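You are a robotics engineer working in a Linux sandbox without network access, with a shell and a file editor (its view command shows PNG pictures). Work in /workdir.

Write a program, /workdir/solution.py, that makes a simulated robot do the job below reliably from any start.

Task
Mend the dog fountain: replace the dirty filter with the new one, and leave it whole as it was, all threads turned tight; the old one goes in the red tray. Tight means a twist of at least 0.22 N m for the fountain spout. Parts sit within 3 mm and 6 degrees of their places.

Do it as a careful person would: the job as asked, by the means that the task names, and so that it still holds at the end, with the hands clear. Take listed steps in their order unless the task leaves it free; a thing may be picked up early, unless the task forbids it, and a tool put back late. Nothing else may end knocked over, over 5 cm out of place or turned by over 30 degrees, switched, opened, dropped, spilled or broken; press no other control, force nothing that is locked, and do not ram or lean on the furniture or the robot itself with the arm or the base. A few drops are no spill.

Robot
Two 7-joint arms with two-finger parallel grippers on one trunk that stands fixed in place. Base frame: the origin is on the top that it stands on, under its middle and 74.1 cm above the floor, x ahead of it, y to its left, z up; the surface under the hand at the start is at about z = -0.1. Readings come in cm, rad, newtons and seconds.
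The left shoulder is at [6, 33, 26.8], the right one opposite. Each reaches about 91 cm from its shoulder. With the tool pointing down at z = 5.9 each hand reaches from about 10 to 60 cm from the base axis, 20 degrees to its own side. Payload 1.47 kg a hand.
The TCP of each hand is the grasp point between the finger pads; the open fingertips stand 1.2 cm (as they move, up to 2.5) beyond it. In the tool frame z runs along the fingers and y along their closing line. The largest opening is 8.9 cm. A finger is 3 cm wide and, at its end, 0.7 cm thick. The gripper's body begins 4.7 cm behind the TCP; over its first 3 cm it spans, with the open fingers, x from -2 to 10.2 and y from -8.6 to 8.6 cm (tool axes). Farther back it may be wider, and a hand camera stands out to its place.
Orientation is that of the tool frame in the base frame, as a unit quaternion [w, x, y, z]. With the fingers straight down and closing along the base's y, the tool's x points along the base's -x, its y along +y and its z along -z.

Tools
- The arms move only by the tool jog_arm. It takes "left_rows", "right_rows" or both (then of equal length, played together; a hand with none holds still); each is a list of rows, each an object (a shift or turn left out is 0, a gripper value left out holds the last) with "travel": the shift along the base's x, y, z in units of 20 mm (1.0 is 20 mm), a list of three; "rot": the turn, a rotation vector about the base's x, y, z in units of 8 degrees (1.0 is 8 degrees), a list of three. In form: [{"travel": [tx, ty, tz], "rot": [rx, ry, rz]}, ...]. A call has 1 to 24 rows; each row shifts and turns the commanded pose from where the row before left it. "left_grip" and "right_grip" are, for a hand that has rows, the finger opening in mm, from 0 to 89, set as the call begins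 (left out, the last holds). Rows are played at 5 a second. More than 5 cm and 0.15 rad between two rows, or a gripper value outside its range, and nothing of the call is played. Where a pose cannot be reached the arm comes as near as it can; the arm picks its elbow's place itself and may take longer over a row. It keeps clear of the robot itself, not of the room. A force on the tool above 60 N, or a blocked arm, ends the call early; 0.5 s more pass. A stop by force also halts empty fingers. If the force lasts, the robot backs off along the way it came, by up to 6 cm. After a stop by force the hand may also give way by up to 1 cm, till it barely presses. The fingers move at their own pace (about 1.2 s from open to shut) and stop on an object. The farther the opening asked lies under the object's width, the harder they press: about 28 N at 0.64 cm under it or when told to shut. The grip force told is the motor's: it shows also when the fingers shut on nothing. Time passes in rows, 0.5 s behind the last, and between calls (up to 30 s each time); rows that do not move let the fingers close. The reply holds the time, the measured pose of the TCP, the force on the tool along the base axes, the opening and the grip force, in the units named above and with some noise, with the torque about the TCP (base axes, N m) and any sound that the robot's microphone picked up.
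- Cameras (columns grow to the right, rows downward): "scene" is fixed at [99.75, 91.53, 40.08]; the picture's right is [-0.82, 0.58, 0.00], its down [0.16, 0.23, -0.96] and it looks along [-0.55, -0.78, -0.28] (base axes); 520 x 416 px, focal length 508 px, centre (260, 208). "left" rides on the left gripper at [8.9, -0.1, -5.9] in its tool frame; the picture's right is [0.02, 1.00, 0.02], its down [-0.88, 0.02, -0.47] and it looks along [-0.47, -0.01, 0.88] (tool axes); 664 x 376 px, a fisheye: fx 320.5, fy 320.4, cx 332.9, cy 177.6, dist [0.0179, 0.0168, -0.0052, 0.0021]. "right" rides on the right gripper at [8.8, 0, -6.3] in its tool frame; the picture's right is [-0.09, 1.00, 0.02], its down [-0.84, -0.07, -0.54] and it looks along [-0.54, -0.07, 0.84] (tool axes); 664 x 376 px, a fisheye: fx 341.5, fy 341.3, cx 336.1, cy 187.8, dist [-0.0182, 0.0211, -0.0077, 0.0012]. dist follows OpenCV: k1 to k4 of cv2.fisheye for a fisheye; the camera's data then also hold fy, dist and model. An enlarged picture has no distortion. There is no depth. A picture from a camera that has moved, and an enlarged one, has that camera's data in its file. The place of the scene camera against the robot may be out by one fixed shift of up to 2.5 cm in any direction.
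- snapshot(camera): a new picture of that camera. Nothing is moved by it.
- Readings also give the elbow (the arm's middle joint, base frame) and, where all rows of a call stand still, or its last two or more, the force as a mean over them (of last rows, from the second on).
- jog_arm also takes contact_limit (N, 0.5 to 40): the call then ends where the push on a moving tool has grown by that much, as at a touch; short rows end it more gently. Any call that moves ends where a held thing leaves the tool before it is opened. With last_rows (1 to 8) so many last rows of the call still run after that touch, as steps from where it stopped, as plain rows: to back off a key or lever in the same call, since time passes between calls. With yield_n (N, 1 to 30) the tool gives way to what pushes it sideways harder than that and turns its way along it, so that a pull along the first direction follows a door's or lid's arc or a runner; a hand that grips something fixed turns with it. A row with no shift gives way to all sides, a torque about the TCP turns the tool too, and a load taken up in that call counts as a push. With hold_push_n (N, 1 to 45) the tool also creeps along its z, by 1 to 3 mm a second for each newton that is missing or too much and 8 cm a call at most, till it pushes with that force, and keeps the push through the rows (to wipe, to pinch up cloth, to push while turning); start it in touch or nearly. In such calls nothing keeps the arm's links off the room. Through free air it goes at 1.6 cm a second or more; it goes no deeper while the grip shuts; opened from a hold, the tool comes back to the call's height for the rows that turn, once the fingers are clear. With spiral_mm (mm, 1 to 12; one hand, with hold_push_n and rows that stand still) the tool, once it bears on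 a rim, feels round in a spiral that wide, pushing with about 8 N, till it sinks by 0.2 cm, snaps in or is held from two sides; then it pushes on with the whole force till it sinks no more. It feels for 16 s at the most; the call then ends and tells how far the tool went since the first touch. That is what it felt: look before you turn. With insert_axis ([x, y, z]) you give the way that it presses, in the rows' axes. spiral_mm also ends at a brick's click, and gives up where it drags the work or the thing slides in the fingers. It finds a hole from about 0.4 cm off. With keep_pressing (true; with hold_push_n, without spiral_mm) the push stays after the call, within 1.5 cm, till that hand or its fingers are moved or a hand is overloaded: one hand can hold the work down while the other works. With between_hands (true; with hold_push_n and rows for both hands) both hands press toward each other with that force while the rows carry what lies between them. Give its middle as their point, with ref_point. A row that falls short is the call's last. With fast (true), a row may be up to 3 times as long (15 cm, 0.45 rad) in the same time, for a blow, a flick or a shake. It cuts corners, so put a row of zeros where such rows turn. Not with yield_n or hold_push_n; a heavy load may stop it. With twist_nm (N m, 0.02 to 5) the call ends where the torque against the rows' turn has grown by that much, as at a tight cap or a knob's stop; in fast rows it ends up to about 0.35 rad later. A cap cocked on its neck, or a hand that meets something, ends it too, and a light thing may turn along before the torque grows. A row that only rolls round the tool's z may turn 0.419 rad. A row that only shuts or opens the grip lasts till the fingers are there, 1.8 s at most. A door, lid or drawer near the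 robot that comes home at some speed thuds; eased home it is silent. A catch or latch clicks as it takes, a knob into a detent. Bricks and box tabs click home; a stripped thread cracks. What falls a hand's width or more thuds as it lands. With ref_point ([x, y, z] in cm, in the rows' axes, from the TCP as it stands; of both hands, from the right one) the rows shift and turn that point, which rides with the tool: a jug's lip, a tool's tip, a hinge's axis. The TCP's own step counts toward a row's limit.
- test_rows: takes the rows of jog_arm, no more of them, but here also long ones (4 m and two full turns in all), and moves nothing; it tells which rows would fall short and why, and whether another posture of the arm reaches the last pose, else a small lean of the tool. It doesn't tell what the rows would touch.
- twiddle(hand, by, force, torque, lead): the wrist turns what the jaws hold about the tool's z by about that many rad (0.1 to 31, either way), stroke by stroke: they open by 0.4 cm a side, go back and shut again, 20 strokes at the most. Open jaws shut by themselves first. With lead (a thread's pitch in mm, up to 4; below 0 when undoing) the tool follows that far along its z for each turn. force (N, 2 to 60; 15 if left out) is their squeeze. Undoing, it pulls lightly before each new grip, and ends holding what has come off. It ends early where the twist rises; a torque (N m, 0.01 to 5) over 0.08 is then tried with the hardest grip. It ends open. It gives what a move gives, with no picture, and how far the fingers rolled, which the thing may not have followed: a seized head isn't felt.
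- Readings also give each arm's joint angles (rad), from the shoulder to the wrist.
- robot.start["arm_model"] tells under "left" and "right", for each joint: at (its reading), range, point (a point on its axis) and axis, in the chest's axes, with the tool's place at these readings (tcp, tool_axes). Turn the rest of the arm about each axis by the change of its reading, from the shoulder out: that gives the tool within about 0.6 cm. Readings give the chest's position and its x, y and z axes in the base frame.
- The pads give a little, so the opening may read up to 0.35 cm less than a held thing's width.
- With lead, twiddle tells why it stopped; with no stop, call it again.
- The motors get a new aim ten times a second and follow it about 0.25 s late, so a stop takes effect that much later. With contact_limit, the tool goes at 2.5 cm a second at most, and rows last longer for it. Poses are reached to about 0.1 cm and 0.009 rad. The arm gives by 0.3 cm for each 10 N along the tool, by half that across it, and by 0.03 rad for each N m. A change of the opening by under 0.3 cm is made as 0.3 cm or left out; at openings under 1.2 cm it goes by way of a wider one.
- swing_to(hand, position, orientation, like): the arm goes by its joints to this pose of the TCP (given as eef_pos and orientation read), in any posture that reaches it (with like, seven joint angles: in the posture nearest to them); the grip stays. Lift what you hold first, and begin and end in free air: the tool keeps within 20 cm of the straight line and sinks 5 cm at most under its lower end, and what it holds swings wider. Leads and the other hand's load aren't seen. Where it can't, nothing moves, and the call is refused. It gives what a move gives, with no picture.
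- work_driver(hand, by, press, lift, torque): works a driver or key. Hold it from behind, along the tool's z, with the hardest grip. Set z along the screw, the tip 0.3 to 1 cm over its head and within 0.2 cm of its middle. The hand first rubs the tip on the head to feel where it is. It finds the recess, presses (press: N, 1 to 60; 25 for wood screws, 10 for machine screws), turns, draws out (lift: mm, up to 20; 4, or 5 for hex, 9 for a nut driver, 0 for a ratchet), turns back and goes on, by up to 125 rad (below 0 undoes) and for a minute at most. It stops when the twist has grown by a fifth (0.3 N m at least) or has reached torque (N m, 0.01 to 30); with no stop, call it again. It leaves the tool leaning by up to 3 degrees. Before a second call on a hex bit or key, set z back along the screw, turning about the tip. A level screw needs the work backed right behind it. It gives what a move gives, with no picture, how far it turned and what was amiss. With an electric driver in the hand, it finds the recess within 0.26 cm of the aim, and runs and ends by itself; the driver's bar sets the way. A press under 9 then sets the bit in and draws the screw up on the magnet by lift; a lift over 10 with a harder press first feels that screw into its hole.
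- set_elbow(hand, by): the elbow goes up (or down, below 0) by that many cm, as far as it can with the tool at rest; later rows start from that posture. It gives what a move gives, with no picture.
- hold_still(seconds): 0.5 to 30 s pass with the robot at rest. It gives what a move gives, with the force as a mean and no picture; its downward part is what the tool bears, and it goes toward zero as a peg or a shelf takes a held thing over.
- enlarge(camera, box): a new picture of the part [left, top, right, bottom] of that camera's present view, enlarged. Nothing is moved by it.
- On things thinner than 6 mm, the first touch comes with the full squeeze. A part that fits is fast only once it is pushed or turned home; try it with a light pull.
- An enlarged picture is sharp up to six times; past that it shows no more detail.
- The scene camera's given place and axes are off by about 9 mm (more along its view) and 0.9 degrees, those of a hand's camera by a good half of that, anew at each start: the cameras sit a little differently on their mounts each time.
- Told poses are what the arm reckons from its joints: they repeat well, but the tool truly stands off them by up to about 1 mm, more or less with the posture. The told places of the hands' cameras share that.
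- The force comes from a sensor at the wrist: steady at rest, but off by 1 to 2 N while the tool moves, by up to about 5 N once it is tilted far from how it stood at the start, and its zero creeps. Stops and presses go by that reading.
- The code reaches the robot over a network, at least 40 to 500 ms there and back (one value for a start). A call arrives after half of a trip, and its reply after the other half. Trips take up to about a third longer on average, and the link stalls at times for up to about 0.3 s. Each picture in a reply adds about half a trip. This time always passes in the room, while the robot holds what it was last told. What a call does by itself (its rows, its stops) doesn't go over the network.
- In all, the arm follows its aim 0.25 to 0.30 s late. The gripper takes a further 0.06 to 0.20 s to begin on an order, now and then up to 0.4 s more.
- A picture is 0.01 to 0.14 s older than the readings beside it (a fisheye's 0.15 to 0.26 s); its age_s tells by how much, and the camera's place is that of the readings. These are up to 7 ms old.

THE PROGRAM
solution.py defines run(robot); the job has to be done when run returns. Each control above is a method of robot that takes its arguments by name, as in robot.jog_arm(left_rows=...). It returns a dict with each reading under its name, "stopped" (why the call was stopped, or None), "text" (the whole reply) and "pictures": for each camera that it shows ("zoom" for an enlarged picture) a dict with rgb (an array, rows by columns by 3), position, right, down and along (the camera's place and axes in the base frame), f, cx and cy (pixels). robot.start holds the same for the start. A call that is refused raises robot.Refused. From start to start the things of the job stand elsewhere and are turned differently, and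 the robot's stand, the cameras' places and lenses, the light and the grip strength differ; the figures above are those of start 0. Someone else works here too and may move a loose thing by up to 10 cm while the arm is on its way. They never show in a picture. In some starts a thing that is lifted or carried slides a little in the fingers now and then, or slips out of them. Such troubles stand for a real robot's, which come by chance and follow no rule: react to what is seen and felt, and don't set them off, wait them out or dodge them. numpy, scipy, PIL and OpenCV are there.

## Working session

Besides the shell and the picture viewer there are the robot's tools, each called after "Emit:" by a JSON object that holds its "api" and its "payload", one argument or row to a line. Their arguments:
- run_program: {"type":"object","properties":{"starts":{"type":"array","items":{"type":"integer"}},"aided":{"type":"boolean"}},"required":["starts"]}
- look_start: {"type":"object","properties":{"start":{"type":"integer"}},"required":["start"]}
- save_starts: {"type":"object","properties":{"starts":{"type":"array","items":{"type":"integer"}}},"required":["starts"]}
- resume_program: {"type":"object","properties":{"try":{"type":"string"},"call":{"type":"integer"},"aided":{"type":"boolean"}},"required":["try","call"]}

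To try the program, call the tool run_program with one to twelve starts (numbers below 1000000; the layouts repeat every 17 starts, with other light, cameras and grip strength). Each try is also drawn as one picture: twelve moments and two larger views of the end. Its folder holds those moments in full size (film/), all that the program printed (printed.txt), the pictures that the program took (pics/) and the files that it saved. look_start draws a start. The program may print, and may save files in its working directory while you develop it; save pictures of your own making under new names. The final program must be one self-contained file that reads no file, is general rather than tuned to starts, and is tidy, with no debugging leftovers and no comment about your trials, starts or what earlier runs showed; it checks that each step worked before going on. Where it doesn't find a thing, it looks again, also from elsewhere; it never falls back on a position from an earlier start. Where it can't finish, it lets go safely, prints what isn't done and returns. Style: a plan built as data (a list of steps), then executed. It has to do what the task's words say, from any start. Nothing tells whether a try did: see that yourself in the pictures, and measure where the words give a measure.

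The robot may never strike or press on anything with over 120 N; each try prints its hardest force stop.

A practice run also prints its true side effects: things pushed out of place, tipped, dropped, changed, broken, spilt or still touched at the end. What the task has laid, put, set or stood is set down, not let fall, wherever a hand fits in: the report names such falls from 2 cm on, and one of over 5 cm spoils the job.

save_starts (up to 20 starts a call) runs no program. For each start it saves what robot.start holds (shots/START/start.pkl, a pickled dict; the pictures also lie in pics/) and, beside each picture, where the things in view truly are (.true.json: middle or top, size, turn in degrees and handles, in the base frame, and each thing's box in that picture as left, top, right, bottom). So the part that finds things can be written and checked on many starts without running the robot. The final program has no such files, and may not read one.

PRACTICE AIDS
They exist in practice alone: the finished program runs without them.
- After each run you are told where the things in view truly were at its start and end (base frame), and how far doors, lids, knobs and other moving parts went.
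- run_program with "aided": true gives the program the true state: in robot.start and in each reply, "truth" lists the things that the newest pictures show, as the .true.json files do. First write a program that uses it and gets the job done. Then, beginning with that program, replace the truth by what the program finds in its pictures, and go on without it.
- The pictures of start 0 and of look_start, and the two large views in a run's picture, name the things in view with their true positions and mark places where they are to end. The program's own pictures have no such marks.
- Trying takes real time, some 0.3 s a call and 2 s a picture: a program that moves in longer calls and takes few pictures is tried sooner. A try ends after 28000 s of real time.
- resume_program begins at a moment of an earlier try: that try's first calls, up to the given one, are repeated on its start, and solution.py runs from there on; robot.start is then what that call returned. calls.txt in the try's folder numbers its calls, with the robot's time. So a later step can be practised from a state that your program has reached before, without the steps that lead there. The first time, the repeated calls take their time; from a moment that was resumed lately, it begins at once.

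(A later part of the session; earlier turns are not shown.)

View /tmp/miss.png

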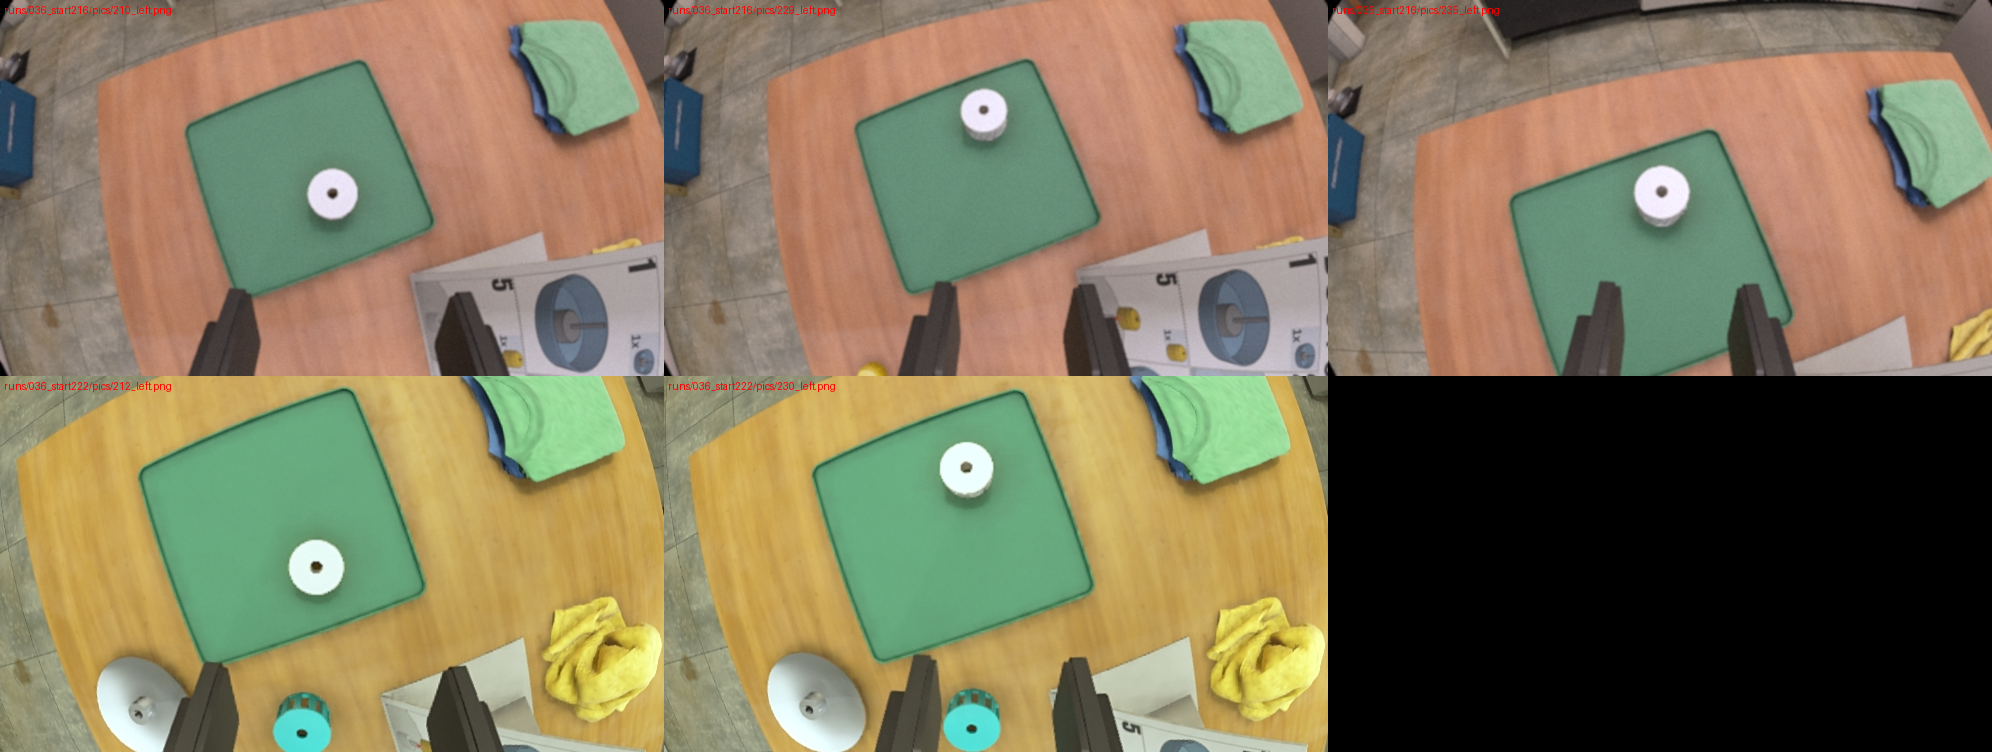

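View /tmp/ends.png

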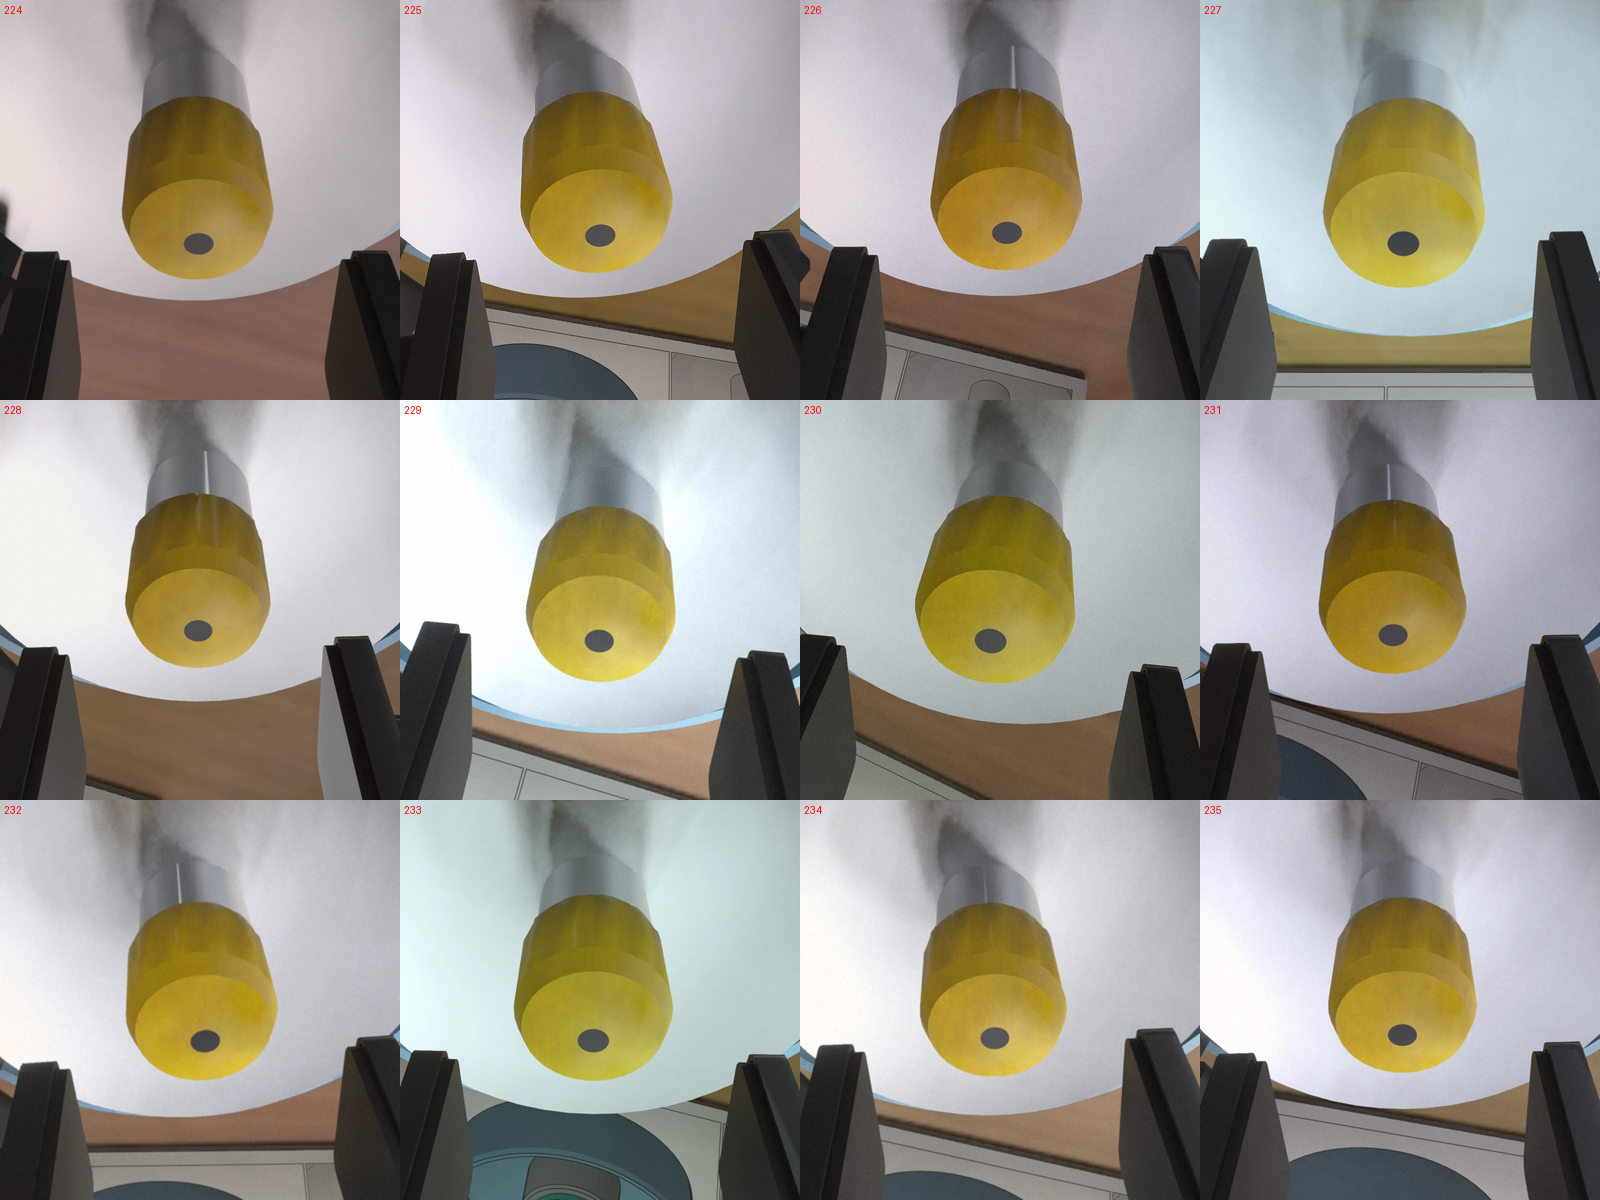

